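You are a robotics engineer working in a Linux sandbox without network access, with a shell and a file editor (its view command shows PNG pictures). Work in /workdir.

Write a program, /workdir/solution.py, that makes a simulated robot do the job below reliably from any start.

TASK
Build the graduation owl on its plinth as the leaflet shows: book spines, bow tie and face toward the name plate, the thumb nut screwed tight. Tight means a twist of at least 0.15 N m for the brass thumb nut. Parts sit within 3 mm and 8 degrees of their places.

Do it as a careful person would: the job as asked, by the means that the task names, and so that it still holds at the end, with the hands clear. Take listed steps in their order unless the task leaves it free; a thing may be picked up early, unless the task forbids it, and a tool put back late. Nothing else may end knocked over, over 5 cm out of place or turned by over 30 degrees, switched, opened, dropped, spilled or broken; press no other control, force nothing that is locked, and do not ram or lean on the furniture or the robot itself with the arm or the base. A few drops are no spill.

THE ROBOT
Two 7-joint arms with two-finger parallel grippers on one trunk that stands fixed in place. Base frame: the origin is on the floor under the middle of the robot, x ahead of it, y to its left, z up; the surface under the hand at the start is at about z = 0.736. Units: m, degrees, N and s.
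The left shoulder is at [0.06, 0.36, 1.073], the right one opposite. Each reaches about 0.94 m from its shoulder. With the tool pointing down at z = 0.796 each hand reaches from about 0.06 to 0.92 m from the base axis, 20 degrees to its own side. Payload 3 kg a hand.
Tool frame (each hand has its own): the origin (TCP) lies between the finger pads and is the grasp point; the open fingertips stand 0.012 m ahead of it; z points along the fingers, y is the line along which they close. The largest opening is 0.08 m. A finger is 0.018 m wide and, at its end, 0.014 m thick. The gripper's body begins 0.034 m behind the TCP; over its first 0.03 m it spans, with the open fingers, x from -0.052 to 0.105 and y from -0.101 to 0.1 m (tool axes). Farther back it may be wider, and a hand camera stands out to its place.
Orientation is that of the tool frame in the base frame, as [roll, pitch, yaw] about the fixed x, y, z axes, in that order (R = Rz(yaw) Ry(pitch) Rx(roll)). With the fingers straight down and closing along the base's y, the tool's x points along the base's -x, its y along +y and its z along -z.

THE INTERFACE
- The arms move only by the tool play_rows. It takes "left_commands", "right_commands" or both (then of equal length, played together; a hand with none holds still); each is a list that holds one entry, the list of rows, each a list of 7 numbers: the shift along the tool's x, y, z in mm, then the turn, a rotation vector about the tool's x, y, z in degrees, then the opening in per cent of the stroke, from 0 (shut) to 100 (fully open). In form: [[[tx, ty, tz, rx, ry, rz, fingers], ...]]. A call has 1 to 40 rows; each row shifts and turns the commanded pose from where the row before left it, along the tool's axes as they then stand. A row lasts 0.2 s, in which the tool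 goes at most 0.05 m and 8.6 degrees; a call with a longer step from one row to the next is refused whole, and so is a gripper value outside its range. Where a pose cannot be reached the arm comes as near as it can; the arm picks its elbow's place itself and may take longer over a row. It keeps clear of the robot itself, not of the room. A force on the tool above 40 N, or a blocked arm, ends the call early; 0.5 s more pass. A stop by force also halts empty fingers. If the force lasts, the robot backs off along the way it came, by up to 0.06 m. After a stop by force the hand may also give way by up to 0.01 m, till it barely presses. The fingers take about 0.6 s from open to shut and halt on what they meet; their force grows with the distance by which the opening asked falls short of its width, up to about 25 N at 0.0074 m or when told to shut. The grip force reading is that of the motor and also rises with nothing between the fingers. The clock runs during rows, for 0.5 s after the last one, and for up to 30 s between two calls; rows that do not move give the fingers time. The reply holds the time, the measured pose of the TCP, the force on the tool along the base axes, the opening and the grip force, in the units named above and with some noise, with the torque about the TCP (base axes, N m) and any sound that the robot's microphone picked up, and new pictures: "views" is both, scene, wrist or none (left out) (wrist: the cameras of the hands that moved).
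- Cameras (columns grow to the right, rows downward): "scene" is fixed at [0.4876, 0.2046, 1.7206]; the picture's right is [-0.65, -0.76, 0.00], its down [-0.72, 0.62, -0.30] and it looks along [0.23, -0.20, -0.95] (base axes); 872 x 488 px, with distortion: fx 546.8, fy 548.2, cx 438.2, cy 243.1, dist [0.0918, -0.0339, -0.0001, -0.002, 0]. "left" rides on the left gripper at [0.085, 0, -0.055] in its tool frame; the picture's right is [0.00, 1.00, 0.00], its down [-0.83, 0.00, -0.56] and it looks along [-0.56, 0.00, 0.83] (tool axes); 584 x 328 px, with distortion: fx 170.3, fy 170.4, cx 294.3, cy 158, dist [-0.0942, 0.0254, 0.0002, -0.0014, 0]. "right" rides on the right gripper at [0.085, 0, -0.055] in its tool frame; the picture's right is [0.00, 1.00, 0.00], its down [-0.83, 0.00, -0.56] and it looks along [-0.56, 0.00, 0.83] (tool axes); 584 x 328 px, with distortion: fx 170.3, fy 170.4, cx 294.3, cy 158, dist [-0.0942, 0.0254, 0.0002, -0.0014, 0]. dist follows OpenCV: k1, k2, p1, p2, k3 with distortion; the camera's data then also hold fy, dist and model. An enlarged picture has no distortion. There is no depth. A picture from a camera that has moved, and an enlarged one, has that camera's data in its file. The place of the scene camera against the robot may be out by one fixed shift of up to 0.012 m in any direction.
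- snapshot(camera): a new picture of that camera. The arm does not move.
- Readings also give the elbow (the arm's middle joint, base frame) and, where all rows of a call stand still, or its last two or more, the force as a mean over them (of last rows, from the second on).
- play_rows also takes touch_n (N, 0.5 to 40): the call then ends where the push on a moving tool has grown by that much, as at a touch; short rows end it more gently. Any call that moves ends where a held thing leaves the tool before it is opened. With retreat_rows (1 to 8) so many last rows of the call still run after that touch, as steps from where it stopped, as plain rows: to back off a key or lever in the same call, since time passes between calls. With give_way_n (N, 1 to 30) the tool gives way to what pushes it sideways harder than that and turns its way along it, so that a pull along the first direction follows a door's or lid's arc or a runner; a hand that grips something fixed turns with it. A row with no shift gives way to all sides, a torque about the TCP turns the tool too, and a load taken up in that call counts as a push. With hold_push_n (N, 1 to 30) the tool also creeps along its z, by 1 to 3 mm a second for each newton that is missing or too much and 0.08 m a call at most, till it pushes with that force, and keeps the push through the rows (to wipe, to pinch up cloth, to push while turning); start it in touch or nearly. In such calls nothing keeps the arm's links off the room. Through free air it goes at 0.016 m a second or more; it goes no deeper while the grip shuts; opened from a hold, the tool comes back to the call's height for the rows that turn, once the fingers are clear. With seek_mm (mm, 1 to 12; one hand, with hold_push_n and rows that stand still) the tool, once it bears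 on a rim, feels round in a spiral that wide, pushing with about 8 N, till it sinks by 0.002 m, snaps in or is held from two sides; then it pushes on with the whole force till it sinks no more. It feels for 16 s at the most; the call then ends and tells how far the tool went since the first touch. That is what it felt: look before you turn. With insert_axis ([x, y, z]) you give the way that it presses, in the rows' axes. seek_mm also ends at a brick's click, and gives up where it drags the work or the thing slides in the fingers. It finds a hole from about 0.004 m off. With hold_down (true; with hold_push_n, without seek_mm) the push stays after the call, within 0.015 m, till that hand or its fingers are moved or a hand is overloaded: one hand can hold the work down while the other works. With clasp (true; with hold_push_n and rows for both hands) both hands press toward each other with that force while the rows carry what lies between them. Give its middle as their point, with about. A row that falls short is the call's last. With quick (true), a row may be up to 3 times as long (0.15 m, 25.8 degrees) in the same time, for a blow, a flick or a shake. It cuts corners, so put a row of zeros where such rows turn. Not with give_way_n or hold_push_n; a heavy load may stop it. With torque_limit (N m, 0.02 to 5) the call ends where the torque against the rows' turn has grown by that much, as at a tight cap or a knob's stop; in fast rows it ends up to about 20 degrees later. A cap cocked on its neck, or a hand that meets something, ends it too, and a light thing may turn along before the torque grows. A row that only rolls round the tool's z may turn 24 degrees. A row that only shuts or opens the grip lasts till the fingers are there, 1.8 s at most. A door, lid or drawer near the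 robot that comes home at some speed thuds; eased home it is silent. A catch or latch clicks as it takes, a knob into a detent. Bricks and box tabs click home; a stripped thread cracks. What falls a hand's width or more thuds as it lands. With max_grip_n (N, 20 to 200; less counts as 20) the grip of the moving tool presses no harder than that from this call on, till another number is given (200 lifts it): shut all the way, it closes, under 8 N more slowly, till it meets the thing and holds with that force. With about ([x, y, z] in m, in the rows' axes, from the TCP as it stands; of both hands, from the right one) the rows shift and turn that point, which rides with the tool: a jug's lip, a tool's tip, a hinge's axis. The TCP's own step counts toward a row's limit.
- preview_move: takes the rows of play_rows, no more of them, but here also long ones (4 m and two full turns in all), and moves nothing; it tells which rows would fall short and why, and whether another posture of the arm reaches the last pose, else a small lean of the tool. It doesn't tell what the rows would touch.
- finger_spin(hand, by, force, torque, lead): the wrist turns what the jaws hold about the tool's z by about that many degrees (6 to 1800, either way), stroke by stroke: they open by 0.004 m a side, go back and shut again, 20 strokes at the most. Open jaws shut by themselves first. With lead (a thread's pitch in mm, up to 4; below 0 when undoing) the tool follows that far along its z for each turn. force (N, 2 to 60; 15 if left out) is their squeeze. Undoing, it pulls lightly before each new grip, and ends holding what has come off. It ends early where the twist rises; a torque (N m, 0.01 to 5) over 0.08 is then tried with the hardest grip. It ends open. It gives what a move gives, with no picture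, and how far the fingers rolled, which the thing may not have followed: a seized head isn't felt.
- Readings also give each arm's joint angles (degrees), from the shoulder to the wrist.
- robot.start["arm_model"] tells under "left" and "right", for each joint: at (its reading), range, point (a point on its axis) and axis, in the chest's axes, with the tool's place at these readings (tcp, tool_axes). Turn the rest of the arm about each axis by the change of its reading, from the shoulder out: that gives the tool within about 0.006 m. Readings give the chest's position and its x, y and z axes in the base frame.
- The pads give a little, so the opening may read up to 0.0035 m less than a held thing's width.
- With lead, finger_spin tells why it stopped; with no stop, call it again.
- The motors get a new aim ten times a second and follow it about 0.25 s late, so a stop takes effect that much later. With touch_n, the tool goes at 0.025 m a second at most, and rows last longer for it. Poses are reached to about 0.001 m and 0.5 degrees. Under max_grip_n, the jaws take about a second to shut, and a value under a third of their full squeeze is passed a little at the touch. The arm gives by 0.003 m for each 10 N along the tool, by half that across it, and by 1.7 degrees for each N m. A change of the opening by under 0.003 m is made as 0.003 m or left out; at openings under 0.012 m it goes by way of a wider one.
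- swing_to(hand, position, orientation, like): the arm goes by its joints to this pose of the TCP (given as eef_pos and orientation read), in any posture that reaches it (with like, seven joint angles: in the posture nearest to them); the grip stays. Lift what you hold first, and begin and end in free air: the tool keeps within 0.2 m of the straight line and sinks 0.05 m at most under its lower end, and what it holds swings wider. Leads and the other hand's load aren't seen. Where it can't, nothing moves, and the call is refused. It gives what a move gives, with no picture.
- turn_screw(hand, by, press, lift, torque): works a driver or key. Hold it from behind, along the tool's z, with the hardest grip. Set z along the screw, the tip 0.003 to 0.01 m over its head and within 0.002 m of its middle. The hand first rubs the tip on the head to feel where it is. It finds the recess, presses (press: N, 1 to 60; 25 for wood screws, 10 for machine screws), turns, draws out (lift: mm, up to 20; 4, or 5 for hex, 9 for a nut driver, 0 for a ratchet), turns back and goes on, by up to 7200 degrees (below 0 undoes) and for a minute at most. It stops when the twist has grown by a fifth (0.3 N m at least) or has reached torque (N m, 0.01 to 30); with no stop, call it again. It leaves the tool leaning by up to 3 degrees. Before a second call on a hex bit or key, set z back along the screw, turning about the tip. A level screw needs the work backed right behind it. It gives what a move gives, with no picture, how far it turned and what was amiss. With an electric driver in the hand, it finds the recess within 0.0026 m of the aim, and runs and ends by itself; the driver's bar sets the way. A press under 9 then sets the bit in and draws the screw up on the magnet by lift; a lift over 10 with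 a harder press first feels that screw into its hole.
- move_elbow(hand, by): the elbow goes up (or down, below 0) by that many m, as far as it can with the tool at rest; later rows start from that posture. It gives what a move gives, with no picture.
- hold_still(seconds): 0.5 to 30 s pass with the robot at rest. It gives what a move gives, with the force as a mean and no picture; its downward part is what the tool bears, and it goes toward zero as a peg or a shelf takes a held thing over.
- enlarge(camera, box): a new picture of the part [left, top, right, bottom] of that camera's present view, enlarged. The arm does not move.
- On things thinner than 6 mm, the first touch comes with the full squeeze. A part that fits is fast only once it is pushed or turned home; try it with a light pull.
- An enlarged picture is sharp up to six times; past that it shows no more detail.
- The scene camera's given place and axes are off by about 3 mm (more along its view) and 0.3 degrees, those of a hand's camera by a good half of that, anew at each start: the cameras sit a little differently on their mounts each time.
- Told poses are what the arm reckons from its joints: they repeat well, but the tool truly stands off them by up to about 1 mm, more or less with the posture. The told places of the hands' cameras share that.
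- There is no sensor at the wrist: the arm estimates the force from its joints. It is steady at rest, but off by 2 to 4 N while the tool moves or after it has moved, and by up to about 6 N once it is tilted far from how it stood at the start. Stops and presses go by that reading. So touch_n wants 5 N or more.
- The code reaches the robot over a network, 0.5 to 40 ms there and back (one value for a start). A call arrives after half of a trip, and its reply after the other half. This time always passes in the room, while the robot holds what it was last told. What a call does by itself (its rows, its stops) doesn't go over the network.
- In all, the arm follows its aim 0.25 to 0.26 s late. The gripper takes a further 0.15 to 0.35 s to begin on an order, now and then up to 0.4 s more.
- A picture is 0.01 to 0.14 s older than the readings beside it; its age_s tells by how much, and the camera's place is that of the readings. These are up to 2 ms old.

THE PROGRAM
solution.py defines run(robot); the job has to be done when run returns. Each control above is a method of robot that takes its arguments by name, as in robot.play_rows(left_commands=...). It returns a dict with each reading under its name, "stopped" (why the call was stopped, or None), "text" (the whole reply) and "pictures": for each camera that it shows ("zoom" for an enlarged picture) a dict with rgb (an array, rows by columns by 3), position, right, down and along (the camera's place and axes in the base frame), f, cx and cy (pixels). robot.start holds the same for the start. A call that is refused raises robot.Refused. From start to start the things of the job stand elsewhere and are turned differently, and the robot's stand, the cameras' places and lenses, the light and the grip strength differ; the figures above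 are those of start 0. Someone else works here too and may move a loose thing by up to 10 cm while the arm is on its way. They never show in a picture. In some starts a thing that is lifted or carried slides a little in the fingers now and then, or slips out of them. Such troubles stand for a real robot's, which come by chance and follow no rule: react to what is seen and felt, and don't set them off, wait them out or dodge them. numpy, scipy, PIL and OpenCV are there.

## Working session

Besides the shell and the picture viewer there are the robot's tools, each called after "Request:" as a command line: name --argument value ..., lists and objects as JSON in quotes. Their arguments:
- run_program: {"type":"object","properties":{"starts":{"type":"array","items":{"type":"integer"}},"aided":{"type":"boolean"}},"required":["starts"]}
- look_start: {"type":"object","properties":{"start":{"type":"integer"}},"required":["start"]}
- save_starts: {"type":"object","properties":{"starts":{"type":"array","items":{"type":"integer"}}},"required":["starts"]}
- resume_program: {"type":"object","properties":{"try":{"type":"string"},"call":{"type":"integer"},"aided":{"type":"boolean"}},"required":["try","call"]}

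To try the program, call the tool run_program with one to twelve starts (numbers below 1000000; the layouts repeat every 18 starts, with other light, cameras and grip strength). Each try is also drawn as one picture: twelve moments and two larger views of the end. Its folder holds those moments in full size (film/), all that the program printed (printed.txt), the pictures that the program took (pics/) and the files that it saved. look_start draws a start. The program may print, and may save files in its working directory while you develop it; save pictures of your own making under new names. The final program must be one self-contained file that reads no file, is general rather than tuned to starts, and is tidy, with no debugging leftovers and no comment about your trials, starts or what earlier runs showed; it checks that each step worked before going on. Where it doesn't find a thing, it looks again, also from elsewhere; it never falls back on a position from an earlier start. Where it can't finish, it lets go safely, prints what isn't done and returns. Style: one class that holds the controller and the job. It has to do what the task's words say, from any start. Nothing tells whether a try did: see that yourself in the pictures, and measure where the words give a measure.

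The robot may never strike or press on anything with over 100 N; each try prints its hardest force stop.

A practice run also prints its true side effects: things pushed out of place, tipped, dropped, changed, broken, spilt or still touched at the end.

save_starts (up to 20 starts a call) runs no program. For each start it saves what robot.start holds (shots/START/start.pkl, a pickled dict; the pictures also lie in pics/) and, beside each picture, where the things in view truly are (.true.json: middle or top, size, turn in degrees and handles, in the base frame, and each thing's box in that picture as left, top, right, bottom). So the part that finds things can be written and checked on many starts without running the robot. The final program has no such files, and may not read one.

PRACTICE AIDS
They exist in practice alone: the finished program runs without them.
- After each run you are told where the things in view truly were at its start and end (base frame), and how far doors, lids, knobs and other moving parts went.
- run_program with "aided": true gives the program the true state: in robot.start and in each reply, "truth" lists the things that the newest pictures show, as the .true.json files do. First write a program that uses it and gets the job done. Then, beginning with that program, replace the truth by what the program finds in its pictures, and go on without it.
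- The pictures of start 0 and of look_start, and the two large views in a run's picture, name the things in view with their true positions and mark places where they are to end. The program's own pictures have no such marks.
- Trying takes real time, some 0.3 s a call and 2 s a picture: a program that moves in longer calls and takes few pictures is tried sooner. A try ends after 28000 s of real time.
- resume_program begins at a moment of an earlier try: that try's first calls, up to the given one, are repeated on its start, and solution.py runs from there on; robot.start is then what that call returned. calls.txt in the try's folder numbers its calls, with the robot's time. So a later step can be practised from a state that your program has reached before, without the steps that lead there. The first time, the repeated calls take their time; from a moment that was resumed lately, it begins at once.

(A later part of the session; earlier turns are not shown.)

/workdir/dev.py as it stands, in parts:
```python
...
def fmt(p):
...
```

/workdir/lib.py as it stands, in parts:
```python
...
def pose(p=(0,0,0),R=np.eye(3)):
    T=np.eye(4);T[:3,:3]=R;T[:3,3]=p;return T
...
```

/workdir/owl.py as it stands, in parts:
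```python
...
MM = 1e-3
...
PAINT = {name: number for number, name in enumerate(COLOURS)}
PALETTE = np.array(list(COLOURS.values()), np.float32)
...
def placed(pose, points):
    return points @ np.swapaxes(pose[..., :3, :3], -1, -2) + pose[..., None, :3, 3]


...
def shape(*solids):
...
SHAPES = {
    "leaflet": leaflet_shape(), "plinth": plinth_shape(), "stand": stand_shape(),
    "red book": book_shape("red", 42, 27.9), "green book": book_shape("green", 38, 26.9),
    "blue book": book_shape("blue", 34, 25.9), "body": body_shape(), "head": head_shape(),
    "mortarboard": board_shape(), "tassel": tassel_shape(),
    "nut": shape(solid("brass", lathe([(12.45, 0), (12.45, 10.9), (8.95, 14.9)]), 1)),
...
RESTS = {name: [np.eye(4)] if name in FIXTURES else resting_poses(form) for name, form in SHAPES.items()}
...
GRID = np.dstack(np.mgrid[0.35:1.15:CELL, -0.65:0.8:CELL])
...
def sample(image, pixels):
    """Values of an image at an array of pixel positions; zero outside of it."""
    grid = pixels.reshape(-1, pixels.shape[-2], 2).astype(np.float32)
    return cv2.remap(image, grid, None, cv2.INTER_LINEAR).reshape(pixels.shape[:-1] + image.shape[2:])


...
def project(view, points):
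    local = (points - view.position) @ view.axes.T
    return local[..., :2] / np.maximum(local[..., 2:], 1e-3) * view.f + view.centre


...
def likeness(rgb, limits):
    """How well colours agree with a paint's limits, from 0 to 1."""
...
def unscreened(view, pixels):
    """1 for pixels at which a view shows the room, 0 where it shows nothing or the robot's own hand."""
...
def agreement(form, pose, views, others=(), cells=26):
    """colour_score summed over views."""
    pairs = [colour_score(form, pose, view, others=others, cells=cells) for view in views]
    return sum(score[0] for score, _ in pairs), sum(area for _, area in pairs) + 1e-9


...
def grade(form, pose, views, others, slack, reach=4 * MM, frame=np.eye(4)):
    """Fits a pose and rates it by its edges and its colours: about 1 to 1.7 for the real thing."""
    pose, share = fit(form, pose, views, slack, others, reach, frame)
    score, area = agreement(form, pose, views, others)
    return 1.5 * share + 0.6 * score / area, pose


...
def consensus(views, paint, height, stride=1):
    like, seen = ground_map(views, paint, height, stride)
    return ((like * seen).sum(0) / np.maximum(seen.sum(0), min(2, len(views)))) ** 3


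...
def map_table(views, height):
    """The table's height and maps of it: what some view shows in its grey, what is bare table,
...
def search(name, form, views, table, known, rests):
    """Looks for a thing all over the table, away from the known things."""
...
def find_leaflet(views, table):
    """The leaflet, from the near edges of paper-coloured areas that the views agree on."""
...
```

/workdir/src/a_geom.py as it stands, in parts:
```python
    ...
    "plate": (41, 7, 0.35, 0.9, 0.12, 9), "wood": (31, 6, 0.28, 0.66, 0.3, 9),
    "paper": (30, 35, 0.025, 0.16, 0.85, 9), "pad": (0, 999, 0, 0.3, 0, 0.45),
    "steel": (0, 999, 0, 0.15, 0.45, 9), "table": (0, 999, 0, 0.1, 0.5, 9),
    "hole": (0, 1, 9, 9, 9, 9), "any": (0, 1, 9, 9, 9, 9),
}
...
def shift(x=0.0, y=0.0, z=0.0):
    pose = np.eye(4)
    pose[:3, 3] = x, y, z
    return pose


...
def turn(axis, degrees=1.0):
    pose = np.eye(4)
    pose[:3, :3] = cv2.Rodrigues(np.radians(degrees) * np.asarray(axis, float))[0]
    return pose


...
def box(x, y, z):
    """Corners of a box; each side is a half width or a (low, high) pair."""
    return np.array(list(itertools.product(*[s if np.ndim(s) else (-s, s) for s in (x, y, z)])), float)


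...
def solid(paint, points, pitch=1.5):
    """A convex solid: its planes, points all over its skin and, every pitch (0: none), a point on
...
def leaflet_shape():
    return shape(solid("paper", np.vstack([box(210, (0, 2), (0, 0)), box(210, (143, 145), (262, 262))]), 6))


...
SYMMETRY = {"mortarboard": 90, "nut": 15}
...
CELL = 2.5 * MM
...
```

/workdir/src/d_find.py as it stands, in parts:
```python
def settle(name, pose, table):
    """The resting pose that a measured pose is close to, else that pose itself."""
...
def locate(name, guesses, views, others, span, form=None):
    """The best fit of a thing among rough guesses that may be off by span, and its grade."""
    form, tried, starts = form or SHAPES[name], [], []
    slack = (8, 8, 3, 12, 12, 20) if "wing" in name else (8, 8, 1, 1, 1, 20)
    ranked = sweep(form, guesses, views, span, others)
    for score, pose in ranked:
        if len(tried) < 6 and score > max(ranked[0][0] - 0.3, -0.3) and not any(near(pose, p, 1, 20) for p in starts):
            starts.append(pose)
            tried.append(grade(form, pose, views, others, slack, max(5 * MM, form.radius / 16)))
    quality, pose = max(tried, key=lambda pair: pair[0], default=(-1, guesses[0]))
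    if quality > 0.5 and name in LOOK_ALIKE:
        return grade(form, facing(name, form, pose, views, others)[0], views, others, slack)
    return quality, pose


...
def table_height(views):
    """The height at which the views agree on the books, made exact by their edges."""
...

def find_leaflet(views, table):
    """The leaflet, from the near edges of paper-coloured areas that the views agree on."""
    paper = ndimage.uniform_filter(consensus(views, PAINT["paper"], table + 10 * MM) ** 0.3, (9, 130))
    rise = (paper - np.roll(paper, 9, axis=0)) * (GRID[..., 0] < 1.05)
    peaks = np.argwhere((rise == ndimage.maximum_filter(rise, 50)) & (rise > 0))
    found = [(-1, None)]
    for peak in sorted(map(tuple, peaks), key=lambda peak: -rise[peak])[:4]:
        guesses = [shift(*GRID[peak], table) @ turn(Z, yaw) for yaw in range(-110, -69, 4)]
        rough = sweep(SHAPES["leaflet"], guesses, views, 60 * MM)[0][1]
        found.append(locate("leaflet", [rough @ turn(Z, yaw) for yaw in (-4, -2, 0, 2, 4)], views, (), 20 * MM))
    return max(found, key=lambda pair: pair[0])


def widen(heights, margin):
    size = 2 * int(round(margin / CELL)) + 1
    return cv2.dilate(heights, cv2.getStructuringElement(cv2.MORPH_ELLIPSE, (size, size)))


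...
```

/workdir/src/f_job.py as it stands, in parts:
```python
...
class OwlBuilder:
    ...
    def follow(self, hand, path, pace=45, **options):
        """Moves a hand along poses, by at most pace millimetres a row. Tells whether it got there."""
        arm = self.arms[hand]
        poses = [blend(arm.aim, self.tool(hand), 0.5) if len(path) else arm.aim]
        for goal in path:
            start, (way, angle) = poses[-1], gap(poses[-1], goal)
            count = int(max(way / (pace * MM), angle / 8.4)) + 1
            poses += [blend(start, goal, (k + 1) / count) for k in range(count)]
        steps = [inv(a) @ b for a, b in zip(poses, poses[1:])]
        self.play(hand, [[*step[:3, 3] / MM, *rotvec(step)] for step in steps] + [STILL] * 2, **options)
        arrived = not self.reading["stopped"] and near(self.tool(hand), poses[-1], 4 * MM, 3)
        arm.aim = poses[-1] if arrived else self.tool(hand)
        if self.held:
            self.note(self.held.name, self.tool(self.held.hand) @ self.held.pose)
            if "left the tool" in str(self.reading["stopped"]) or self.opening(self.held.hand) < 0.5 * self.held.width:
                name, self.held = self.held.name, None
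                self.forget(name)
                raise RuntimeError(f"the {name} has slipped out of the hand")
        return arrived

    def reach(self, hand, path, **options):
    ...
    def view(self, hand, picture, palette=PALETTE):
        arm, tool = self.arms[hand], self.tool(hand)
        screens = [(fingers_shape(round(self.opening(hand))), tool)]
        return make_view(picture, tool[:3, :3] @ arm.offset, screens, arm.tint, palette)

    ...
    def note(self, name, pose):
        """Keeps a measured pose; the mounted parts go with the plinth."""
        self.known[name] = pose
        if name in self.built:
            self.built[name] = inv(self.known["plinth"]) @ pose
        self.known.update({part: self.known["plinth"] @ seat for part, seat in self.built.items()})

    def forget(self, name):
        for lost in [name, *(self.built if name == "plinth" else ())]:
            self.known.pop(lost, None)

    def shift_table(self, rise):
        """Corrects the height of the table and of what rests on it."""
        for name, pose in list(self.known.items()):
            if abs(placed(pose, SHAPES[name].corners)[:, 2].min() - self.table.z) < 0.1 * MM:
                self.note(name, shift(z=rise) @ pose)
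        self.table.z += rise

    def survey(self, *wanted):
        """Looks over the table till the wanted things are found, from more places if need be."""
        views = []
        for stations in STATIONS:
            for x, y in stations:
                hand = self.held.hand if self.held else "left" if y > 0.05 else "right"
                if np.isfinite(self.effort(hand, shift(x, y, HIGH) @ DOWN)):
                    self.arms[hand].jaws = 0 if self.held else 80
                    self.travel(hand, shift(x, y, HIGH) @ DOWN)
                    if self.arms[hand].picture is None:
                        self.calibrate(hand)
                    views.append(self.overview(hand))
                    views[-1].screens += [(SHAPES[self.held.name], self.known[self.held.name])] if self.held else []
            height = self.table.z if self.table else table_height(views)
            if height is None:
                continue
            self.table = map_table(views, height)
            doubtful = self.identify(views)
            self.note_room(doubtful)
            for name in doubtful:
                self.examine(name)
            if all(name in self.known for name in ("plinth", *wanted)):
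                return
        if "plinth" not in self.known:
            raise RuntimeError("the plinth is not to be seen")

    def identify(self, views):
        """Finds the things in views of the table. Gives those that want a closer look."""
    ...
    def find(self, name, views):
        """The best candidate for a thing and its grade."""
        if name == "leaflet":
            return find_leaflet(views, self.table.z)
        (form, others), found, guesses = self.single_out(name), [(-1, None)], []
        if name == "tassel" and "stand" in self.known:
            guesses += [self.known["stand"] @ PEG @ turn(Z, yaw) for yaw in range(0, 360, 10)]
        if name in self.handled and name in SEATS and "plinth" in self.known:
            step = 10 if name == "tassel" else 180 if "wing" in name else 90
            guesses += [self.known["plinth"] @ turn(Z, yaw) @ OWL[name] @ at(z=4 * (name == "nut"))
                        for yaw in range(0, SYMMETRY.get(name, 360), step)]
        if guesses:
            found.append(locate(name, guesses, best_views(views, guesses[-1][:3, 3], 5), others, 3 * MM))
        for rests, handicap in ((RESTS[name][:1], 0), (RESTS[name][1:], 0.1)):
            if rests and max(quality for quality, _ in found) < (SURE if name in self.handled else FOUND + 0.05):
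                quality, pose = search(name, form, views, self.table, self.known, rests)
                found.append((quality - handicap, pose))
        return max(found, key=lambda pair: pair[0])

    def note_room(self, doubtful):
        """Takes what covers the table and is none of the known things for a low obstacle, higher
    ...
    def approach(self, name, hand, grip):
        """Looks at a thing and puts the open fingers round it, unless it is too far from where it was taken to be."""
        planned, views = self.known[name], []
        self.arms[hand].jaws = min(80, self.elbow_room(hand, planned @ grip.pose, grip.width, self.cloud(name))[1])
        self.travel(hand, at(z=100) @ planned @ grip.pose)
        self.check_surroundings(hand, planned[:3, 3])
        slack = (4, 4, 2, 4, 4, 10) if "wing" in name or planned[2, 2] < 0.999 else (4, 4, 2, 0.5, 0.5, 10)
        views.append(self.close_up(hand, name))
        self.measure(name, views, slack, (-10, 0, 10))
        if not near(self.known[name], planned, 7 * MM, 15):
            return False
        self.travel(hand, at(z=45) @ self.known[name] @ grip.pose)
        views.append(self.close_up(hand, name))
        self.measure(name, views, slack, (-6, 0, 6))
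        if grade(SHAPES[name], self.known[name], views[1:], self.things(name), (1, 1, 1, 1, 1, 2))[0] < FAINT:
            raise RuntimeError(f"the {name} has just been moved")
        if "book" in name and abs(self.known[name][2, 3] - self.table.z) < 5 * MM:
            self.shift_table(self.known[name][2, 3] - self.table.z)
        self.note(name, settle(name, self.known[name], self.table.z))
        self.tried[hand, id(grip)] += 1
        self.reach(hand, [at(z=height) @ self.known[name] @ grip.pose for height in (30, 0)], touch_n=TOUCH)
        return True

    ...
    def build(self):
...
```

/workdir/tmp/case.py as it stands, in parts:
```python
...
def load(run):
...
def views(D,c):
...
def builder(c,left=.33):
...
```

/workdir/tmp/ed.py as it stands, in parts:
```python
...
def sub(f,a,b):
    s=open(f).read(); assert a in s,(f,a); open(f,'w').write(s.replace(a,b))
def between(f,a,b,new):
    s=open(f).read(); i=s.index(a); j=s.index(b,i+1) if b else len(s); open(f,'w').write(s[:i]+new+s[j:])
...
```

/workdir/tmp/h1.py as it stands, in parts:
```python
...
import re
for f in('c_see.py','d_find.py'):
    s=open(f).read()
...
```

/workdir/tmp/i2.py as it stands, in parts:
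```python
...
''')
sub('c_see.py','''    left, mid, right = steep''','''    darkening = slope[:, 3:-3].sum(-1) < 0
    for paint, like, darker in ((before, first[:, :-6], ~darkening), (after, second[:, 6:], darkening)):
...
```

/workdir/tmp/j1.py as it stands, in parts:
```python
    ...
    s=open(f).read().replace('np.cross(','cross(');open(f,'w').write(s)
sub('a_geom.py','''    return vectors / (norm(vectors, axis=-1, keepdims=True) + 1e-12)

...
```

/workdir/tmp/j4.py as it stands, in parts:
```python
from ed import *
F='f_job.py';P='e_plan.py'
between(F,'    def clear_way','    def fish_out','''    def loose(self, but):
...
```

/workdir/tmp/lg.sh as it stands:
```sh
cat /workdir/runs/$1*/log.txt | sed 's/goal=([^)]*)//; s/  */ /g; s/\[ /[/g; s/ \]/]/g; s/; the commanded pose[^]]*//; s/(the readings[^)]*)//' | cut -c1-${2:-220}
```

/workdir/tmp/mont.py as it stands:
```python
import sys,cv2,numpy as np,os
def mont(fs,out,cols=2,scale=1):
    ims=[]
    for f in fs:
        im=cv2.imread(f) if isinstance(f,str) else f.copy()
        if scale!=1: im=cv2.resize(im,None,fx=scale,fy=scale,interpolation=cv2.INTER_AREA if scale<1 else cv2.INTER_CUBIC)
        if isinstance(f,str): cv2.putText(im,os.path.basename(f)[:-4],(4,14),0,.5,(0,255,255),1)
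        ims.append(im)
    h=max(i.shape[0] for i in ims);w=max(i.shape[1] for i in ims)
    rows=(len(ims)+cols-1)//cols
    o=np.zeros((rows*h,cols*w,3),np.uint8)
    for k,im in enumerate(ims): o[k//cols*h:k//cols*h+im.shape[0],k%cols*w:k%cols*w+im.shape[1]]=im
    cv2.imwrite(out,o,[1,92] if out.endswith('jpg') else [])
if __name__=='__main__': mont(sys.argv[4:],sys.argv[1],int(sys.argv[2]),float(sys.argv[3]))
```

```bash
cd /workdir; sh tmp/lg.sh 030_start14 330; cat tmp/sv.py; ls runs | tr '\n' ' '; df -h . | tail -1
```

```text
 0 0 SURVEY red book green book blue book body wing second wing collar head mortarboard tassel nut
 6 9 calibrate left [-1.3 -0.4 -0.2]
 27 22 calibrate right [-0.1 1.9 1.3]
 50 29 identify 10s z0.7524 wall0.55 doubt ['body', 'head', 'second wing'] missing ['leaflet', 'mortarboard'] #1 q1.18
 50 29 plin[-3.3 -0.6 3.9 y0 T0] stan[-3.1 1.9 4.5 y0 T0] red [-3.3 0.3 4.5 y-0 T0] gree[-4.9 -1.5 4.5 y0 T0] blue[-5.2 1.2 4.5 y-0 T0] body[-5.7 -2.3 4.5 y-1 T0] head[-5.3 -1.8 4.5 y-3 T0] tass[-3.5 1.6 2.8 y0 T0] nut[-4.2 0.6 3.9 y-3 T0] coll[-1.9 1.6 4.5 y-1 T0] wing[-3.3 0.2 0.3 y-2 T0] seco[-16.9 0.2 0.6 y-179 T0]
 55 51 examine body #2 q1.46 (877.7,384.7,747.5 y76.1 t0.4) err[-0.1 -0.2 -0.5 y0 T0]
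 57 57 !! move_elbow ['left hand out of reach, approached as far as the arm can: row 1'] [-12.7, 48.8, 4.4, 74.0, 17.8, 67.7, -122.6]
 61 63 examine head #3 q1.33 (775.6,409.2,747.7 y-37.0 t0.5) err[-1.2 -0.3 -0.3 y1 T0]
 63 69 !! move_elbow ['left hand out of reach, approached as far as the arm can: row 1'] [-0.6, -33.8, -2.9, 156.0, -1.7, 57.6, -1.8]
 68 80 examine second wing #4 q1.23 (797.7,-112.4,747.8 y-169.7 t0.3) err[-0.6 1.8 -0.8 y0 T0]
 117 106 identify 11s z0.7524 wall0.67 doubt ['mortarboard', 'nut', 'second wing'] missing [] #5 q1.05
 117 106 plin[-2.1 -1.0 3.9 y0 T0] stan[-2.8 1.2 4.5 y0 T0] red [-3.8 0.1 4.5 y-0 T0] gree[-3.8 -1.7 4.5 y1 T0] blue[-5.7 0.5 4.5 y-0 T0] body[-2.7 -0.5 -0.5 y0 T0] head[-3.0 -1.0 -0.3 y1 T0] tass[-3.0 0.8 2.8 y-0 T0] coll[-2.4 1.7 4.5 y-1 T0] wing[-2.7 -0.1 0.3 y-1 T0] leaf mort[-2.7 2.7 1.5 y-0 T0] nut[-2.6 -0.6 3.9 y-7 T0] se
 122 130 examine mortarboard #6 q1.60 (633.5,-140.4,748.1 y-17.1 t0.8) err[-1.5 0.5 0.1 y-0 T0]
 126 137 examine nut #7 q1.44 (679.4,160.6,748.3 y5.3 t0.6) err[-1.6 0.5 -0.2 y-2 T0]
 128 144 !! move_elbow ['right hand out of reach, approached as far as the arm can: row 1'] [37.2, 50.4, -19.4, 78.7, -8.4, 45.2, 76.1]
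 132 150 examine second wing #8 q1.20 (797.5,-112.3,747.8 y-169.7 t0.4) err[-0.8 1.8 -0.9 y0 T0]
 132 150 END real 126 built 0
"""first survey of runs, redone offline"""
from case import *
from multiprocessing import Pool
def one(run):
    cv2.setNumThreads(1)
    D=load(run);c=[c for c in D['cases'] if c['kind']=='survey'][0];V=views(D,c)[:5];b=builder(c);b.known={};b.built={};b.handled=set();b.sites=[];b.wall=.55
    t=time.process_time();b.table=map_table(V,table_height(V));Q={};f=b.find
    def find(n,v): r=f(n,v);Q[n]=r[0];return r
    b.find=find;dbt=b.identify(V);b.note_room(dbt);o=[]
    for n in SHAPES:
        T=c['truth'].get(n.replace('second ',''));e=''
        if n not in b.known: e='MISSING'
        elif T and n!='leaflet':
            p=b.known[n];m=placed(p,SHAPES[n].middle[None])[0];tt=min(T,key=lambda t:norm(t['centre']-m));sym=SYMMETRY.get(n,360)
            d=norm(m-tt['centre'])*1000;y=(np.degrees(np.arctan2(p[1,0],p[0,0]))-tt['yaw']+sym/2)%sym-sym/2
            if d>4 or (abs(y)>12 and tt['tilt']<30): e=f'ERR{d:.0f},{y:.0f}'
        if n=='leaflet' and n in b.known: e='t%.0f'%np.degrees(np.arccos(min(1,b.known[n][2,2])))
        o.append(f"{n[:3]}{Q[n]:.2f}{'?'*(n in dbt)}{e}")
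    pickle.dump({k:getattr(b,k) for k in('known','table','wall','clutter','sites','arms')},open(f'/workdir/tmp/lay/{run}.pkl','wb'))
    return f"{run} {time.process_time()-t:.0f}s "+' '.join(o)
if __name__=='__main__':
    runs=sys.argv[1:] or [f.split('/')[-2] for f in sorted(glob.glob('/workdir/runs/019_*/cases.pkl')+glob.glob('/workdir/runs/020_*/cases.pkl'))]
    for l in Pool(2).imap(one,runs): print(l,flush=True)
002_start2 003_start2 004_start9 005_start9 006_start9 007_start9 009_start0 009_start1 009_start2 009_start3 009_start4 009_start5 010_start11 011_start9 012_start11 013_start11 014_start11 014_start9 015_start11 015_start9 016_start9 017_start9 018_start9 019_start0 019_start10 019_start11 019_start3 019_start4 019_start6 020_start19 020_start20 020_start23 020_start25 020_start26 020_start27 020_start30 020_start31 020_start32 020_start33 020_start34 020_start35 021_start0 022_start0 023_start0 024_start0 025_start0 026_start1 026_start12 026_start2 026_start5 026_start7 026_start8 027_start5 028_start5 029_start5 030_start13 030_start14 030_start16 030_start17 /dev/vda        252G  5.4G   76G   7% /
```

```bash
cd /workdir/tmp; export OMP_NUM_THREADS=1; cat > t19.py <<'E'
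from case import *
from mont import mont
from dev import fmt
D=load('030_start14');c=D['cases'][0];V=views(D,c)[:5]
mont([np.uint8(np.clip(v.rgb*160,0,255))[...,::-1][::2,::2].copy() for v in V],'/workdir/tmp/m.jpg',2)
print({n:(np.round(t[0]['centre']*1000),t[0]['yaw']) for n,t in c['truth'].items()})
books = [name for name in SHAPES if "book" in name]
heights = np.arange(0.66, 0.84, 0.004)
O=np.array([[consensus(V, SHAPES[name].solids[0].paint, z, 2).sum() for name in books] for z in heights])
print(heights[O.argmax(0)]*1000-14,heights[O.sum(1).argmax()]-.014)
rough=map_table(V,heights[O.sum(1).argmax()]-.014)
for name in books:
    q,p=search(name,SHAPES[name],V,rough,{},RESTS[name][:1]);print(name,q,fmt(p))
    for k in range(3):
        q,p=grade(SHAPES[name], p, V, (), (8, 8, 15, 0.2, 0.2, 5), 6 * MM);print('  ',q,fmt(p))
E
python t19.py
```

```text
{'plinth': (array([1., 0., 1., ..., 1., 0., 1.], shape=(3000,)), 31.0), 'red book': (array([1., 0., 1., ..., 1., 0., 1.], shape=(3000,)), 143.0), 'green book': (array([1., 0., 1., ..., 1., 0., 1.], shape=(3000,)), 99.0), 'blue book': (array([1., 0., 1., ..., 1., 0., 1.], shape=(3000,)), -123.0), 'body': (array([1., 0., 1., ..., 1., 0., 1.], shape=(3000,)), 76.0), 'wing': (array([ 1., -0.,  1., ...,  1., -0.,  1.], shape=(3000,)), -170.0), 'collar': (array([1., 0., 1., ..., 1., 0., 1.], shape=(3000,)), -147.0), 'head': (array([1., 0., 1., ..., 1., 0., 1.], shape=(3000,)), -38.0), 'mortarboard': (array([ 1., -0.,  1., ...,  1., -0.,  1.], shape=(3000,)), -107.0), 'tassel': (array([1., 0., 1., ..., 1., 0., 1.], shape=(3000,)), -79.0), 'nut': (array([1., 0., 1., ..., 1., 0., 1.], shape=(3000,)), -173.0), 'stand': (array([1., 0., 1., ..., 1., 0., 1.], shape=(3000,)), -79.0)}
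[746. 754. 750.] 0.7460000000000001
red book 1.232947936645135 (584.8,158.2,751.4 y142.8 t1.2)
   1.2422380119626177 (584.7,158.6,752.4 y142.9 t1.1)
   1.2475937142184579 (584.7,158.6,752.4 y142.8 t1.0)
   1.2498456681064898 (584.7,158.6,752.5 y142.8 t0.9)
green book 1.0831458211442504 (653.5,394.2,748.3 y99.5 t0.4)
   0.93079484707418 (651.0,393.2,755.1 y99.7 t0.3)
   0.9334311697906603 (651.0,393.2,755.1 y99.6 t0.2)
   0.9379930327195158 (651.0,393.2,755.1 y99.6 t0.2)
blue book 1.3509245817436788 (861.2,68.2,750.4 y-123.2 t0.2)
   1.273151886321777 (861.3,68.2,750.8 y-123.3 t0.2)
   1.2738023757924086 (861.3,68.2,750.8 y-123.3 t0.1)
   1.2752094942441015 (861.3,68.2,750.8 y-123.3 t0.1)
```

View /workdir/tmp/m.jpg

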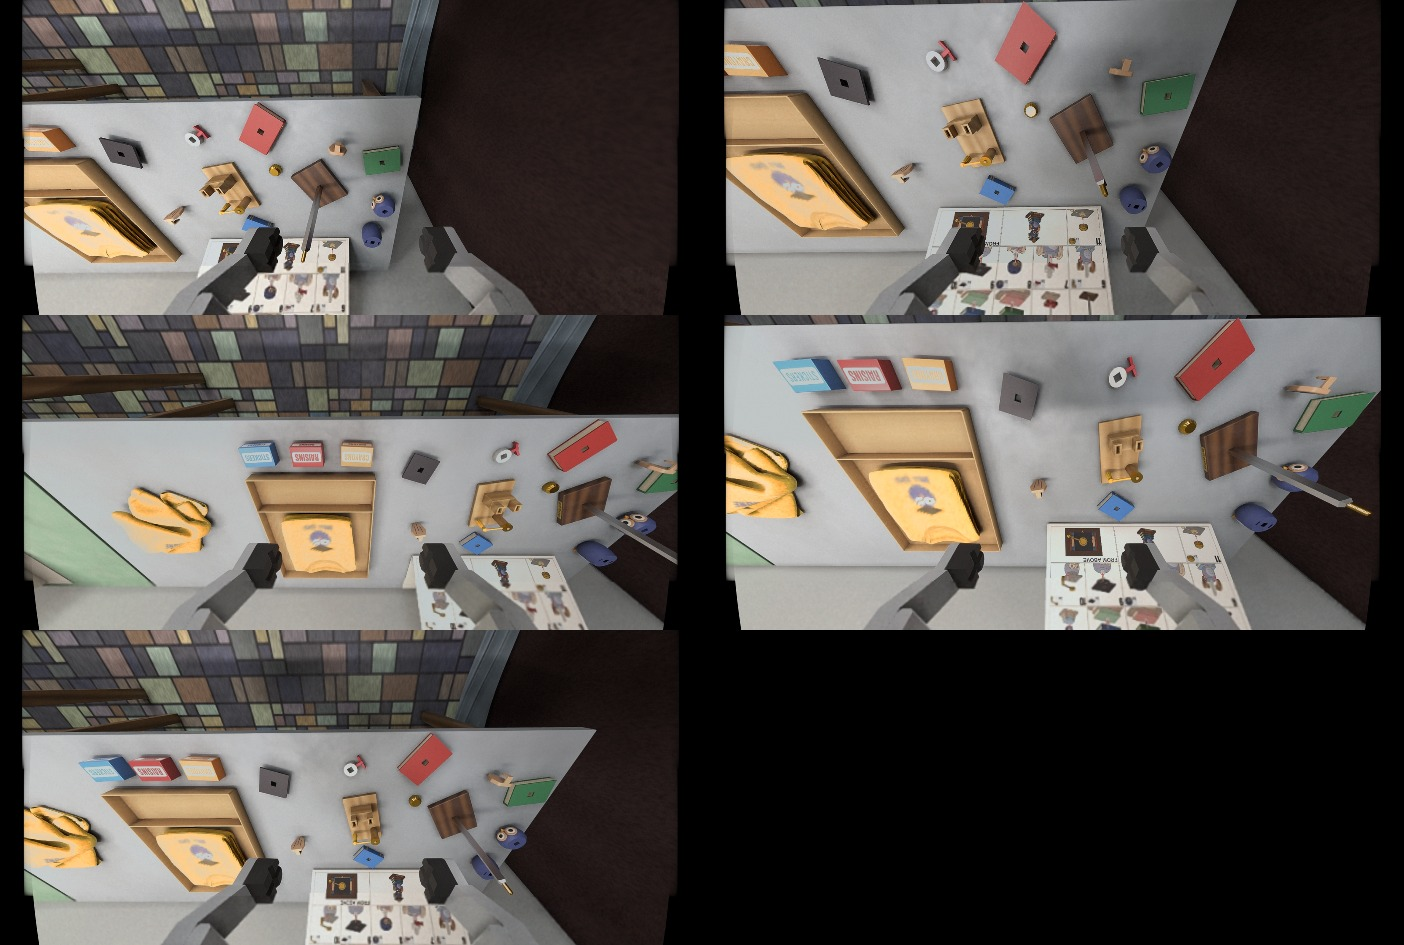

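```bash
cd /workdir/tmp; export OMP_NUM_THREADS=1; cat > t19.py <<'E'
from case import *
from mont import mont
from dev import fmt
D=load('030_start14');c=D['cases'][0];V=views(D,c)[:5];L=D['cases'][-1]['known']['leaflet'];print(fmt(L))
for z in(.7524,.748):
    q,p=find_leaflet(V,z);print(q,fmt(p))
    t=map_table(V,z);q,p=search('mortarboard',SHAPES['mortarboard'],V,t,{},RESTS['mortarboard'][:1]);print('board',q,fmt(p))
q,p=grade(SHAPES['leaflet'],L,V,(),(8,8,1,1,1,20),.015);print(q,fmt(p),agreement(SHAPES['leaflet'],p,V))
B=D['cases'][-1]['known']['mortarboard']
for v in V:
    px=project(v,placed(B,np.array([[.015,.015,.016]])));pl=project(v,placed(L,np.array([[x,.02,.036] for x in(-.2,-.06,.06,.2)])))
    print(cv2.cvtColor(sample(v.rgb,px[None]),cv2.COLOR_RGB2HSV).round(2).tolist(),np.float64(cv2.cvtColor(sample(v.rgb,pl[None]),cv2.COLOR_RGB2HSV)).round(2).tolist())
mont([np.uint8(255*np.dstack([likeness(v.rgb,PALETTE[PAINT[k]]) for k in('table','black','paper')]))[::2,::2].copy() for v in V[:4]],'/workdir/tmp/m.jpg',2)
E
python t19.py; cat sim_move.txt | grep -c .; grep DEAD sim_move.txt
```

```text
(923.5,111.7,752.4 y-88.8 t0.0)
0.2587413862663688 (1080.8,-330.9,753.3 y-113.9 t0.9)
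board 0.4525200162512132 (632.1,-138.1,749.6 y72.9 t0.5)
0.26144769832883397 (942.2,206.8,748.2 y-105.3 t2.0)
board 0.4721961400981086 (632.4,-138.2,748.6 y-17.3 t0.4)
0.7579695704889294 (920.5,112.4,754.4 y-88.8 t1.5) (np.float64(-0.0016489106963443086), np.float64(0.2478107696021185))
[[[351.5400085449219, 0.07000000029802322, 0.550000011920929]]] [[[39.03, 0.07, 1.31], [40.36, 0.06, 1.41], [30.28, 0.08, 0.24], [141.99, 0.02, 1.33]]]
[[[345.3999938964844, 0.07000000029802322, 0.5400000214576721]]] [[[36.57, 0.1, 1.04], [111.01, 0.02, 1.2], [162.01, 0.02, 1.2], [107.72, 0.02, 1.22]]]
[[[342.0199890136719, 0.07999999821186066, 0.5]]] [[[30.44, 0.06, 1.18], [202.39, 0.05, 0.82], [27.68, 0.01, 0.75], [170.63, 0.03, 1.27]]]
[[[1.4500000476837158, 0.07000000029802322, 0.6899999976158142]]] [[[33.11, 0.07, 1.22], [79.44, 0.02, 1.28], [101.03, 0.03, 1.37], [92.65, 0.04, 1.37]]]
[[[348.989990234375, 0.05999999865889549, 0.6000000238418579]]] [[[15.49, 0.03, 0.26], [46.76, 0.05, 1.27], [39.64, 0.02, 1.31], [56.6, 0.01, 1.28]]]
0
```

View /workdir/tmp/m.jpg

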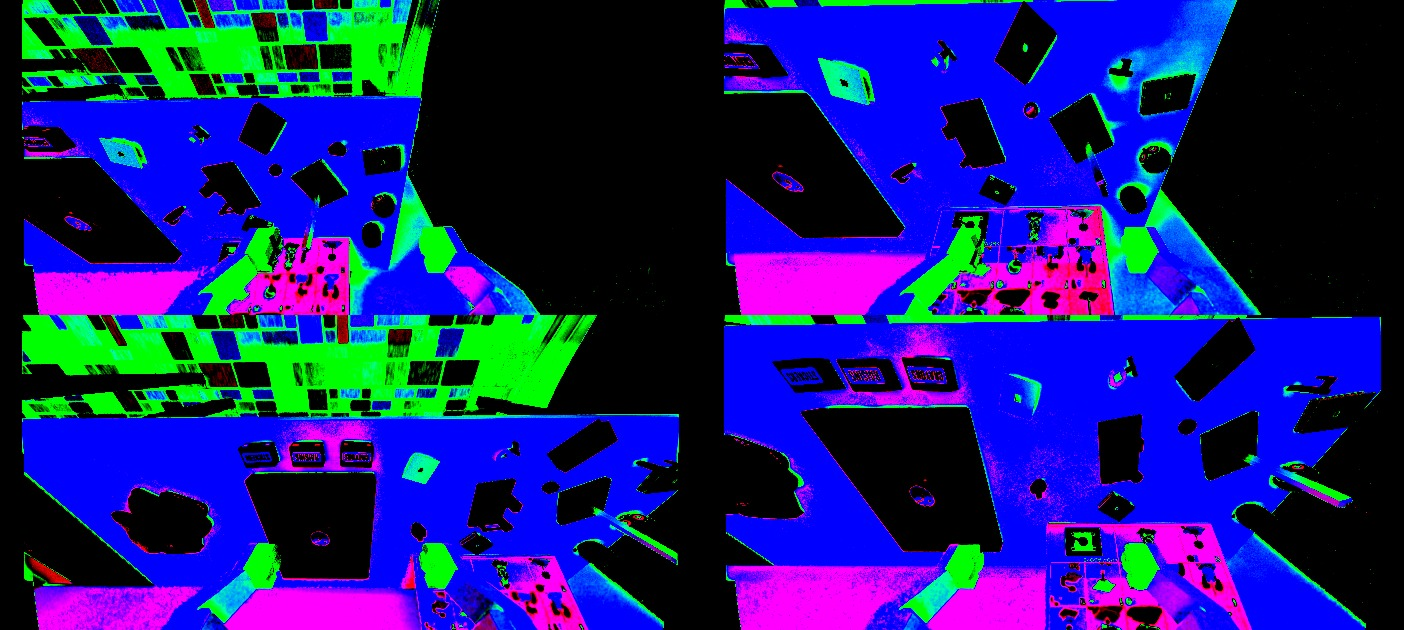

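```bash
cd /workdir/tmp; export OMP_NUM_THREADS=1; cat > t20.py <<'E'
from case import *
out={}
for f in sorted(glob.glob('/workdir/runs/0[123][906]_*/cases.pkl')):
    run=f.split('/')[-2]
    if run<'019' or run[:3]=='029': continue
    D=load(run);C=[c for c in D['cases'] if c['kind']=='survey'];V=views(D,C[0])[:5];L=[c['known']['leaflet'] for c in C if 'leaflet' in c['known']]
    for v in V: v.rgb=np.uint8(np.clip(v.rgb*128+.5,0,255))
    pickle.dump((V,C[0],L),open(f'/workdir/tmp/lay/v_{run}.pkl','wb'))
    print(run,len(L),end='; ')
E
python t20.py; cat sim_move.txt | cut -c1-400
```

```text
019_start0 5; 019_start10 9; 019_start11 3; 019_start3 11; 019_start4 9; 019_start6 7; 020_start19 1; 020_start25 1; 020_start27 1; 020_start30 1; 020_start33 1; 026_start1 10; 026_start5 1; 026_start7 10; 026_start8 8; 030_start13 1; 030_start14 1; 030_start16 1; 030_start17 1; 
```

```bash
cd /workdir/tmp; ps aux | grep sim.py | head; cat sim_move.txt sim_drop.txt
```

```text
agent    12887  0.0  0.0   7696  3268 ?        S    03:49   0:00 timeout 3000 sh -c python sim.py move 1 > sim_move.txt 2>&1; python sim.py drop 2 > sim_drop.txt 2>&1
agent    12889  0.0  0.1   5260  4176 ?        S    03:49   0:00 sh -c python sim.py move 1 > sim_move.txt 2>&1; python sim.py drop 2 > sim_drop.txt 2>&1
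agent    12996  0.0  0.0   4320  2656 ?        S    03:51   0:00 grep sim.py
cat: sim_drop.txt: No such file or directory
```

```bash
cd /workdir/tmp; export OMP_NUM_THREADS=1; cat > sur.py <<'E'
from case import *
from dev import fmt
def surveys():
    for f in sorted(glob.glob('/workdir/tmp/lay/v_*.pkl')):
        V,c,L=pickle.load(open(f,'rb'))
        for v in V: v.rgb=np.float32(v.rgb)/128;v.palette=PALETTE
        yield f.split('v_')[-1][:-4],V,c,L
E
cat > t21.py <<'E'
from sur import *
from mont import mont
ims=[]
for run,V,c,L in surveys():
    z=c['z'];pts=np.dstack([GRID[150:,::1],np.full(GRID[150:].shape[:2],z+.01)])
    P=[project(v,pts) for v in V];S=np.array([unscreened(v,p) for v,p in zip(V,P)]);R=np.array([sample(v.rgb,p) for v,p in zip(V,P)])
    m=(R*S[...,None]).sum(0)/np.maximum(S.sum(0),1)[...,None]
    im=np.uint8(np.clip(m*160,0,255))[...,::-1].copy();cv2.putText(im,run+fmt(L[0])[:14],(5,15),0,.45,(0,0,255));ims.append(im)
mont(ims,'/workdir/tmp/m.jpg',3)
E
python t21.py
```

```text
(no output)
```

View /workdir/tmp/m.jpg

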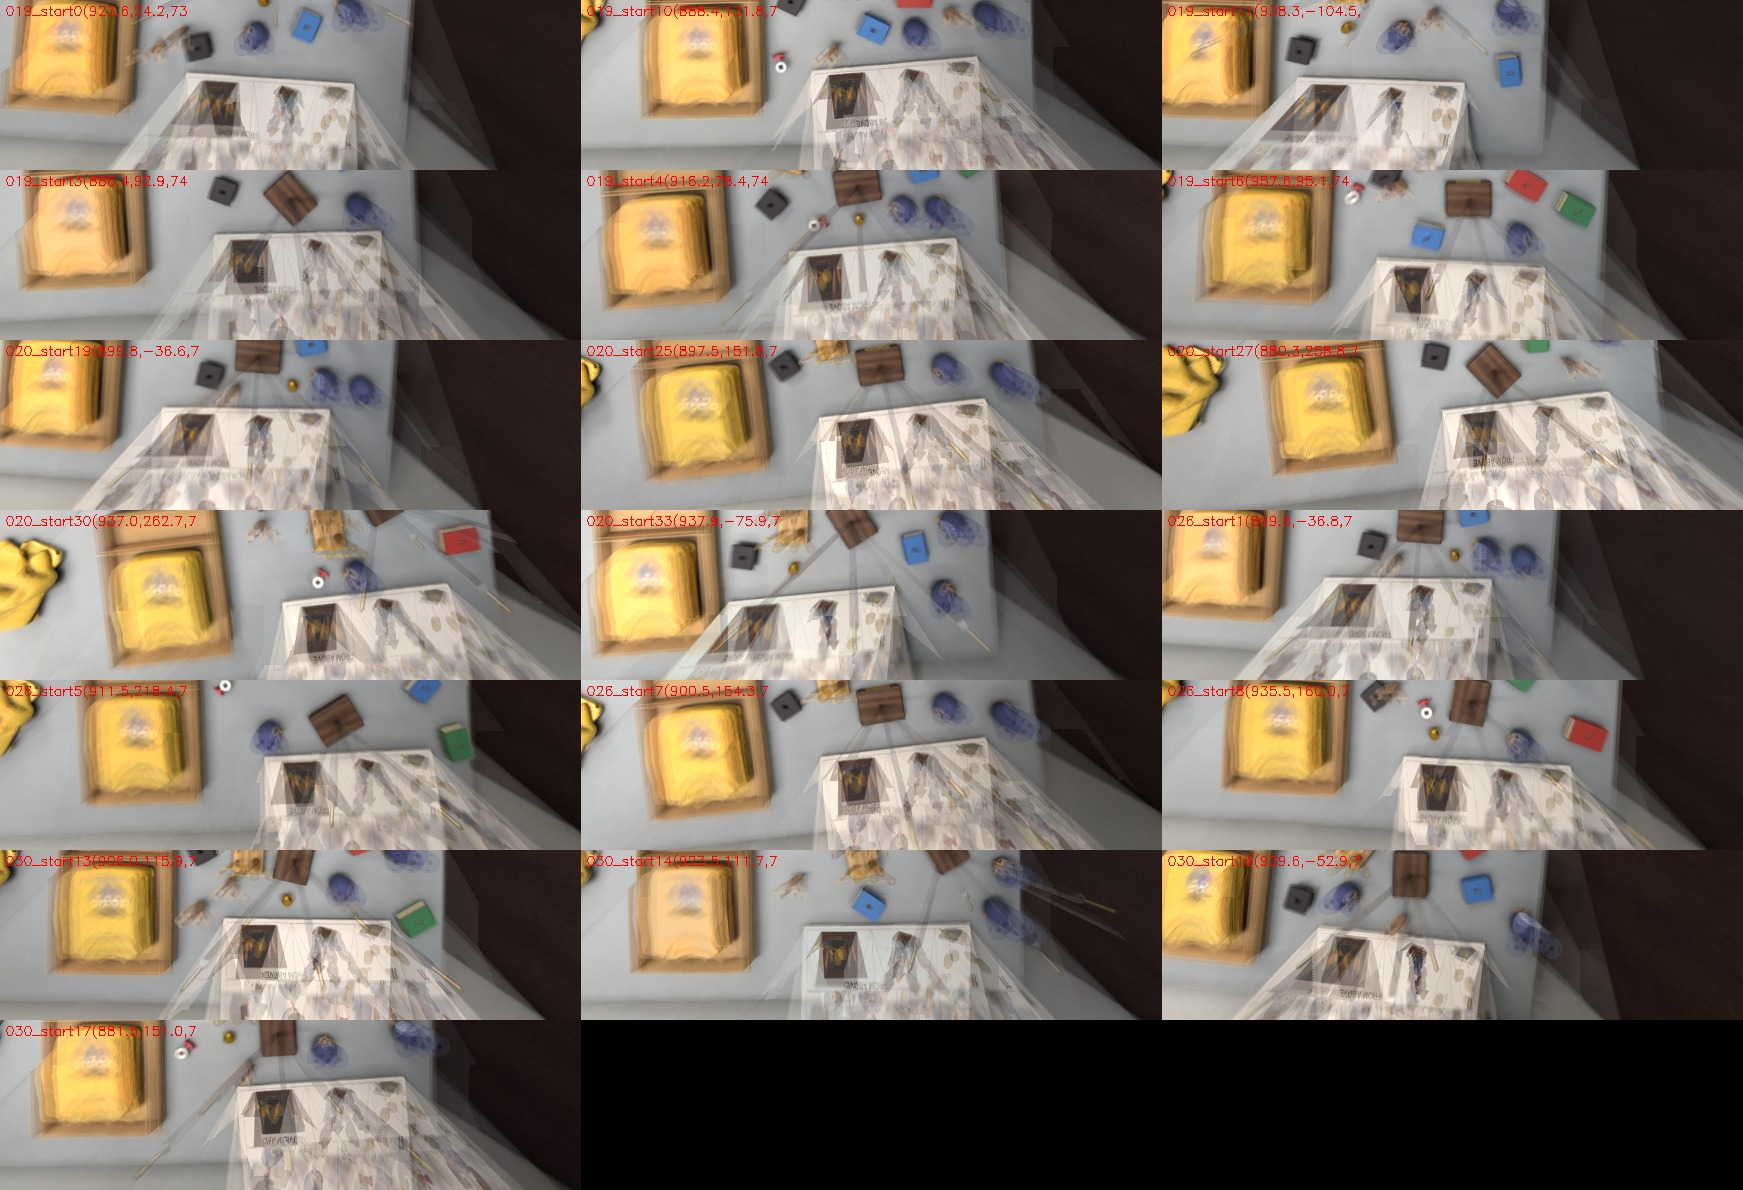

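```bash
cd /workdir/tmp; export OMP_NUM_THREADS=1; cat > j5.py <<'E'
from ed import *
F='f_job.py';D='d_find.py';A='a_geom.py'
between(D,'def find_leaflet','def widen','''def find_leaflet(views, table):
    """The leaflet, by the bright line along its foot, and its grade."""
    pixels = [project(view, np.dstack([GRID, np.full(GRID.shape[:2], table.z + 4 * MM)])) for view in views]
    seen = np.array([unscreened(view, p) for view, p in zip(views, pixels)])
    light = (seen * [sample(view.rgb, p).min(-1) for view, p in zip(views, pixels)]).sum(0) / (seen.sum(0) + 1e-3)
    step = np.clip((np.roll(light, -2, 0) - np.roll(light, 2, 0)) / 0.12, 0, 1) * np.roll(table.bare, 5, 0)
    found = []
    for yaw in range(-110, -69):
        along, across, _ = np.moveaxis(np.dstack(np.mgrid[-40:41, -100:101, :1][..., 0]) @ turn(Z, yaw)[:3, :3], -1, 0)
        foot = np.clip(1 - abs(across), 0, 1) * np.where(abs(along) * CELL < 0.21, 1, -1) * CELL / 0.42
        match = cv2.filter2D(step, -1, foot, borderType=cv2.BORDER_CONSTANT)
        place = GRID[np.unravel_index(match.argmax(), match.shape)]
        found.append((1.2 * match.max(), shift(*place, table.z) @ turn(Z, yaw)))
    return max(found, key=lambda pair: pair[0])


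''')
sub(F,'find_leaflet(views, self.table.z)','find_leaflet(views, self.table)')
build()
E
python j5.py; cat > t21.py <<'E'
from sur import *
for run,V,c,L in surveys():
    t=map_table(V,c['z']);q,p=find_leaflet(V,t);d=inv(L[0])@p
    i=int((p[0,3]-.35)/CELL);t.bare[i-18:i+18]=0;q2,p2=find_leaflet(V,t)
    print(run,round(q,2),fmt(d),'  next',round(q2,2),fmt(p2))
E
python t21.py
```

```text
019_start0 1.16 (-3.4,1.8,-5.8 y0.0 t5.8)   next 0.67 (1077.5,-180.0,733.7 y-90.0 t0.0)
019_start10 1.18 (-0.7,-0.3,-4.6 y-0.2 t6.7)   next 0.55 (1052.5,147.5,742.3 y-89.0 t0.0)
019_start11 1.17 (-1.7,-8.3,-0.0 y0.0 t0.0)   next 0.67 (1087.5,-210.0,746.0 y-90.0 t0.0)
019_start3 1.17 (0.4,1.7,-4.7 y0.9 t6.7)   next 0.75 (640.0,-375.0,743.4 y-87.0 t0.0)
019_start4 1.17 (-1.5,2.0,-4.6 y1.3 t6.3)   next 0.61 (1085.0,75.0,737.6 y-90.0 t0.0)
019_start6 1.15 (-0.1,5.3,-4.5 y-0.4 t5.1)   next 0.77 (667.5,-292.5,739.3 y-93.0 t0.0)
020_start19 1.16 (3.4,0.7,-4.8 y-0.3 t5.7)   next 0.55 (1092.5,-437.5,732.0 y-94.0 t0.0)
020_start25 1.16 (1.7,0.6,-6.3 y0.7 t6.8)   next 0.75 (677.5,-290.0,745.1 y-82.0 t0.0)
020_start27 1.17 (-3.7,0.7,-5.1 y0.1 t6.5)   next 0.85 (662.5,-177.5,742.5 y-83.0 t0.0)
020_start30 1.13 (0.3,0.9,-4.6 y0.5 t6.4)   next 1.05 (567.5,102.5,744.4 y-83.0 t0.0)
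020_start33 1.17 (9.2,1.9,-5.9 y0.6 t5.5)   next 0.67 (1110.0,-225.0,732.8 y-88.0 t0.0)
026_start1 1.16 (3.2,0.5,-5.0 y-0.3 t1.1)   next 0.84 (1057.5,-192.5,736.4 y-90.0 t0.0)
026_start5 1.15 (-1.6,1.2,-5.0 y0.6 t1.5)   next 0.74 (652.5,-185.0,736.4 y-86.0 t0.0)
026_start7 1.17 (1.4,-3.2,-0.0 y0.2 t0.0)   next 0.75 (685.0,-355.0,739.6 y-83.0 t0.0)
026_start8 1.17 (-4.9,-3.3,-0.0 y-0.0 t0.0)   next 0.57 (632.5,-247.5,743.3 y-93.0 t0.0)
030_start13 1.16 (-1.6,-3.6,-0.0 y-0.3 t0.0)   next 0.74 (547.5,40.0,738.1 y-90.0 t0.0)
030_start14 1.14 (-0.9,-3.5,-0.0 y-0.2 t0.0)   next 0.61 (1087.5,140.0,752.4 y-95.0 t0.0)
030_start16 1.14 (1.5,5.7,-6.0 y1.2 t1.3)   next 1.04 (552.5,-42.5,745.6 y-96.0 t0.0)
030_start17 1.11 (-6.5,1.6,-6.0 y-0.6 t1.3)   next 0.77 (635.0,-315.0,747.9 y-90.0 t0.0)
```

```bash
cd /workdir/tmp; export OMP_NUM_THREADS=1; cat > j6.py <<'E'
from ed import *
F='f_job.py';D='d_find.py';A='a_geom.py'
sub(D,'''    step = np.clip((np.roll(light, -2, 0) - np.roll(light, 2, 0)) / 0.12, 0, 1) * np.roll(table.bare, 5, 0)
''','''    step = np.clip((np.roll(light, -2, 0) - np.roll(light, 2, 0)) / 0.12, 0, 1)
    step *= np.roll(table.bare, 5, 0) & (GRID[..., 0] > GRID[..., 0].mean())
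''')
sub(D,'1.2 * match.max()','match.max()')
sub(D,'The leaflet, by the bright line along its foot, and its grade.','The leaflet at the back of the table, by the bright line along its foot, and the share of that line that shows.')
sub(A,'''"paper": (30, 35, 0.025, 0.16, 0.85, 9), "pad": (0, 999, 0, 0.3, 0, 0.45),
    "steel": (0, 999, 0, 0.15, 0.45, 9), "table": (0, 999, 0, 0.1, 0.5, 9),
    "hole"''','''"pad": (0, 999, 0, 0.3, 0, 0.45), "steel": (0, 999, 0, 0.15, 0.45, 9),
    "table": (0, 999, 0, 0.1, 0.5, 9), "hole"''')
sub(A,'solid("paper", np.vstack([box(210, (0, 2), (0, 0)), box(210, (143, 145), (262, 262))]), 6)','solid("any", np.vstack([box(210, (0, 2), (0, 0)), box(210, (143, 145), (262, 262))]), 0)')
sub(F,'''            self.forget(name)
            return
        self.note(name, settle(name, pose, self.table.z))
''','''            self.forget(name)
        else:
            self.note_resting(name, pose)
''')
sub(F,'''        if "book" in name and abs(self.known[name][2, 3] - self.table.z) < 5 * MM:
            self.shift_table(self.known[name][2, 3] - self.table.z)
        self.note(name, settle(name, self.known[name], self.table.z))
''','''        self.note_resting(name, self.known[name])
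''')
between(F,'    def shift_table','    def survey','''    def note_resting(self, name, pose):
        """Keeps a pose measured from close by. An untouched book corrects the height of the table and of all on it."""
        rise = pose[2, 3] - self.table.z
        if "book" in name and name not in self.handled and abs(rise) < 12 * MM:
            for other, place in list(self.known.items()):
                if abs(placed(place, SHAPES[other].corners)[:, 2].min() - self.table.z) < 0.1 * MM:
                    self.note(other, shift(z=rise) @ place)
            self.table.z += rise
        self.note(name, settle(name, pose, self.table.z))

''')
sub(F,'''            height = self.table.z if self.table else table_height(views)
            if height is None:
                continue
            self.table = map_table(views, height)
            doubtful = self.identify(views)
            self.note_room(doubtful)
            for name in doubtful:
''','''            height, rough = (self.table.z, False) if self.table else (table_height(views), True)
            if height is None:
                continue
            self.table = map_table(views, height)
            doubtful = self.identify(views)
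            self.note_room(doubtful)
            for name in [name for name in self.known if "book" in name and rough][:1] + doubtful:
''')
sub('c_see.py','''(8, 8, 3, 12, 12, 20) if "wing" in name else (8, 8, 1, 1, 1, 20)''','''(8, 8, 3, 12, 12, 20) if "wing" in name else (8, 8, 2, 1, 1, 20)''')
build()
E
python j6.py; cat > sv.py <<'E'
"""first survey of runs, redone offline"""
from sur import *
from multiprocessing import Pool
if os.environ.get('BL'): PALETTE[PAINT['black'],5]=float(os.environ['BL'])
def one(f):
    cv2.setNumThreads(1);run=f.split('v_')[-1][:-4]
    V,c,L=pickle.load(open(f,'rb'))
    for v in V: v.rgb=np.float32(v.rgb)/128;v.palette=PALETTE;v.screens=[(shape(*[solid('any',q.corners*1000,0) for q in f.solids]),p) for f,p in v.screens]
    b=builder(c);b.known={};b.built={};b.handled=set();b.sites=[];b.wall=.55
    t=time.process_time();b.table=map_table(V,table_height(V));Q={};f=b.find
    def find(n,v): r=f(n,v);Q[n]=r[0];return r
    b.find=find;dbt=b.identify(V);b.note_room(dbt);o=[]
    for n in SHAPES:
        T=c['truth'].get(n.replace('second ',''));e=''
        if n not in b.known: e='MISSING'
        elif T and n!='leaflet':
            p=b.known[n];m=placed(p,SHAPES[n].middle[None])[0];tt=min(T,key=lambda t:norm(t['centre']-m));sym=SYMMETRY.get(n,360)
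            d=norm(m-tt['centre'])*1000;y=(np.degrees(np.arctan2(p[1,0],p[0,0]))-tt['yaw']+sym/2)%sym-sym/2
            if d>5 or (abs(y)>12 and tt['tilt']<30): e=f'ERR{d:.0f},{y:.0f}'
        if e or n in dbt or n=='mortarboard': o.append(f"{n[:3]}{Q[n]:.2f}{'?'*(n in dbt)}{e}")
    return f"{run} {time.process_time()-t:.0f}s "+' '.join(o)
if __name__=='__main__':
    for l in Pool(2).imap(one,sorted(glob.glob('/workdir/tmp/lay/v_*.pkl'))): print(l,flush=True)
E
BL=0.7 timeout 570 python sv.py
```

```text
Traceback (most recent call last):
  File "/workdir/tmp/j6.py", line 52, in <module>
    sub('c_see.py','''(8, 8, 3, 12, 12, 20) if "wing" in name else (8, 8, 1, 1, 1, 20)''','''(8, 8, 3, 12, 12, 20) if "wing" in name else (8, 8, 2, 1, 1, 20)''')
    ~~~^^^^^^^^^^^^^^^^^^^^^^^^^^^^^^^^^^^^^^^^^^^^^^^^^^^^^^^^^^^^^^^^^^^^^^^^^^^^^^^^^^^^^^^^^^^^^^^^^^^^^^^^^^^^^^^^^^^^^^^^^^^^^^^^^^^^^^^^^^^^^^^^^^^^^^^^^^
  File "/workdir/tmp/ed.py", line 4, in sub
    s=open(f).read(); assert a in s,(f,a); open(f,'w').write(s.replace(a,b))
                             ^^^^^^
AssertionError: ('c_see.py', '(8, 8, 3, 12, 12, 20) if "wing" in name else (8, 8, 1, 1, 1, 20)')
Traceback (most recent call last):
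  File "/workdir/tmp/sv.py", line 4, in <module>
    if os.environ.get('BL'): PALETTE[PAINT['black'],5]=float(os.environ['BL'])
       ^^
NameError: name 'os' is not defined. Did you forget to import 'os'?
```

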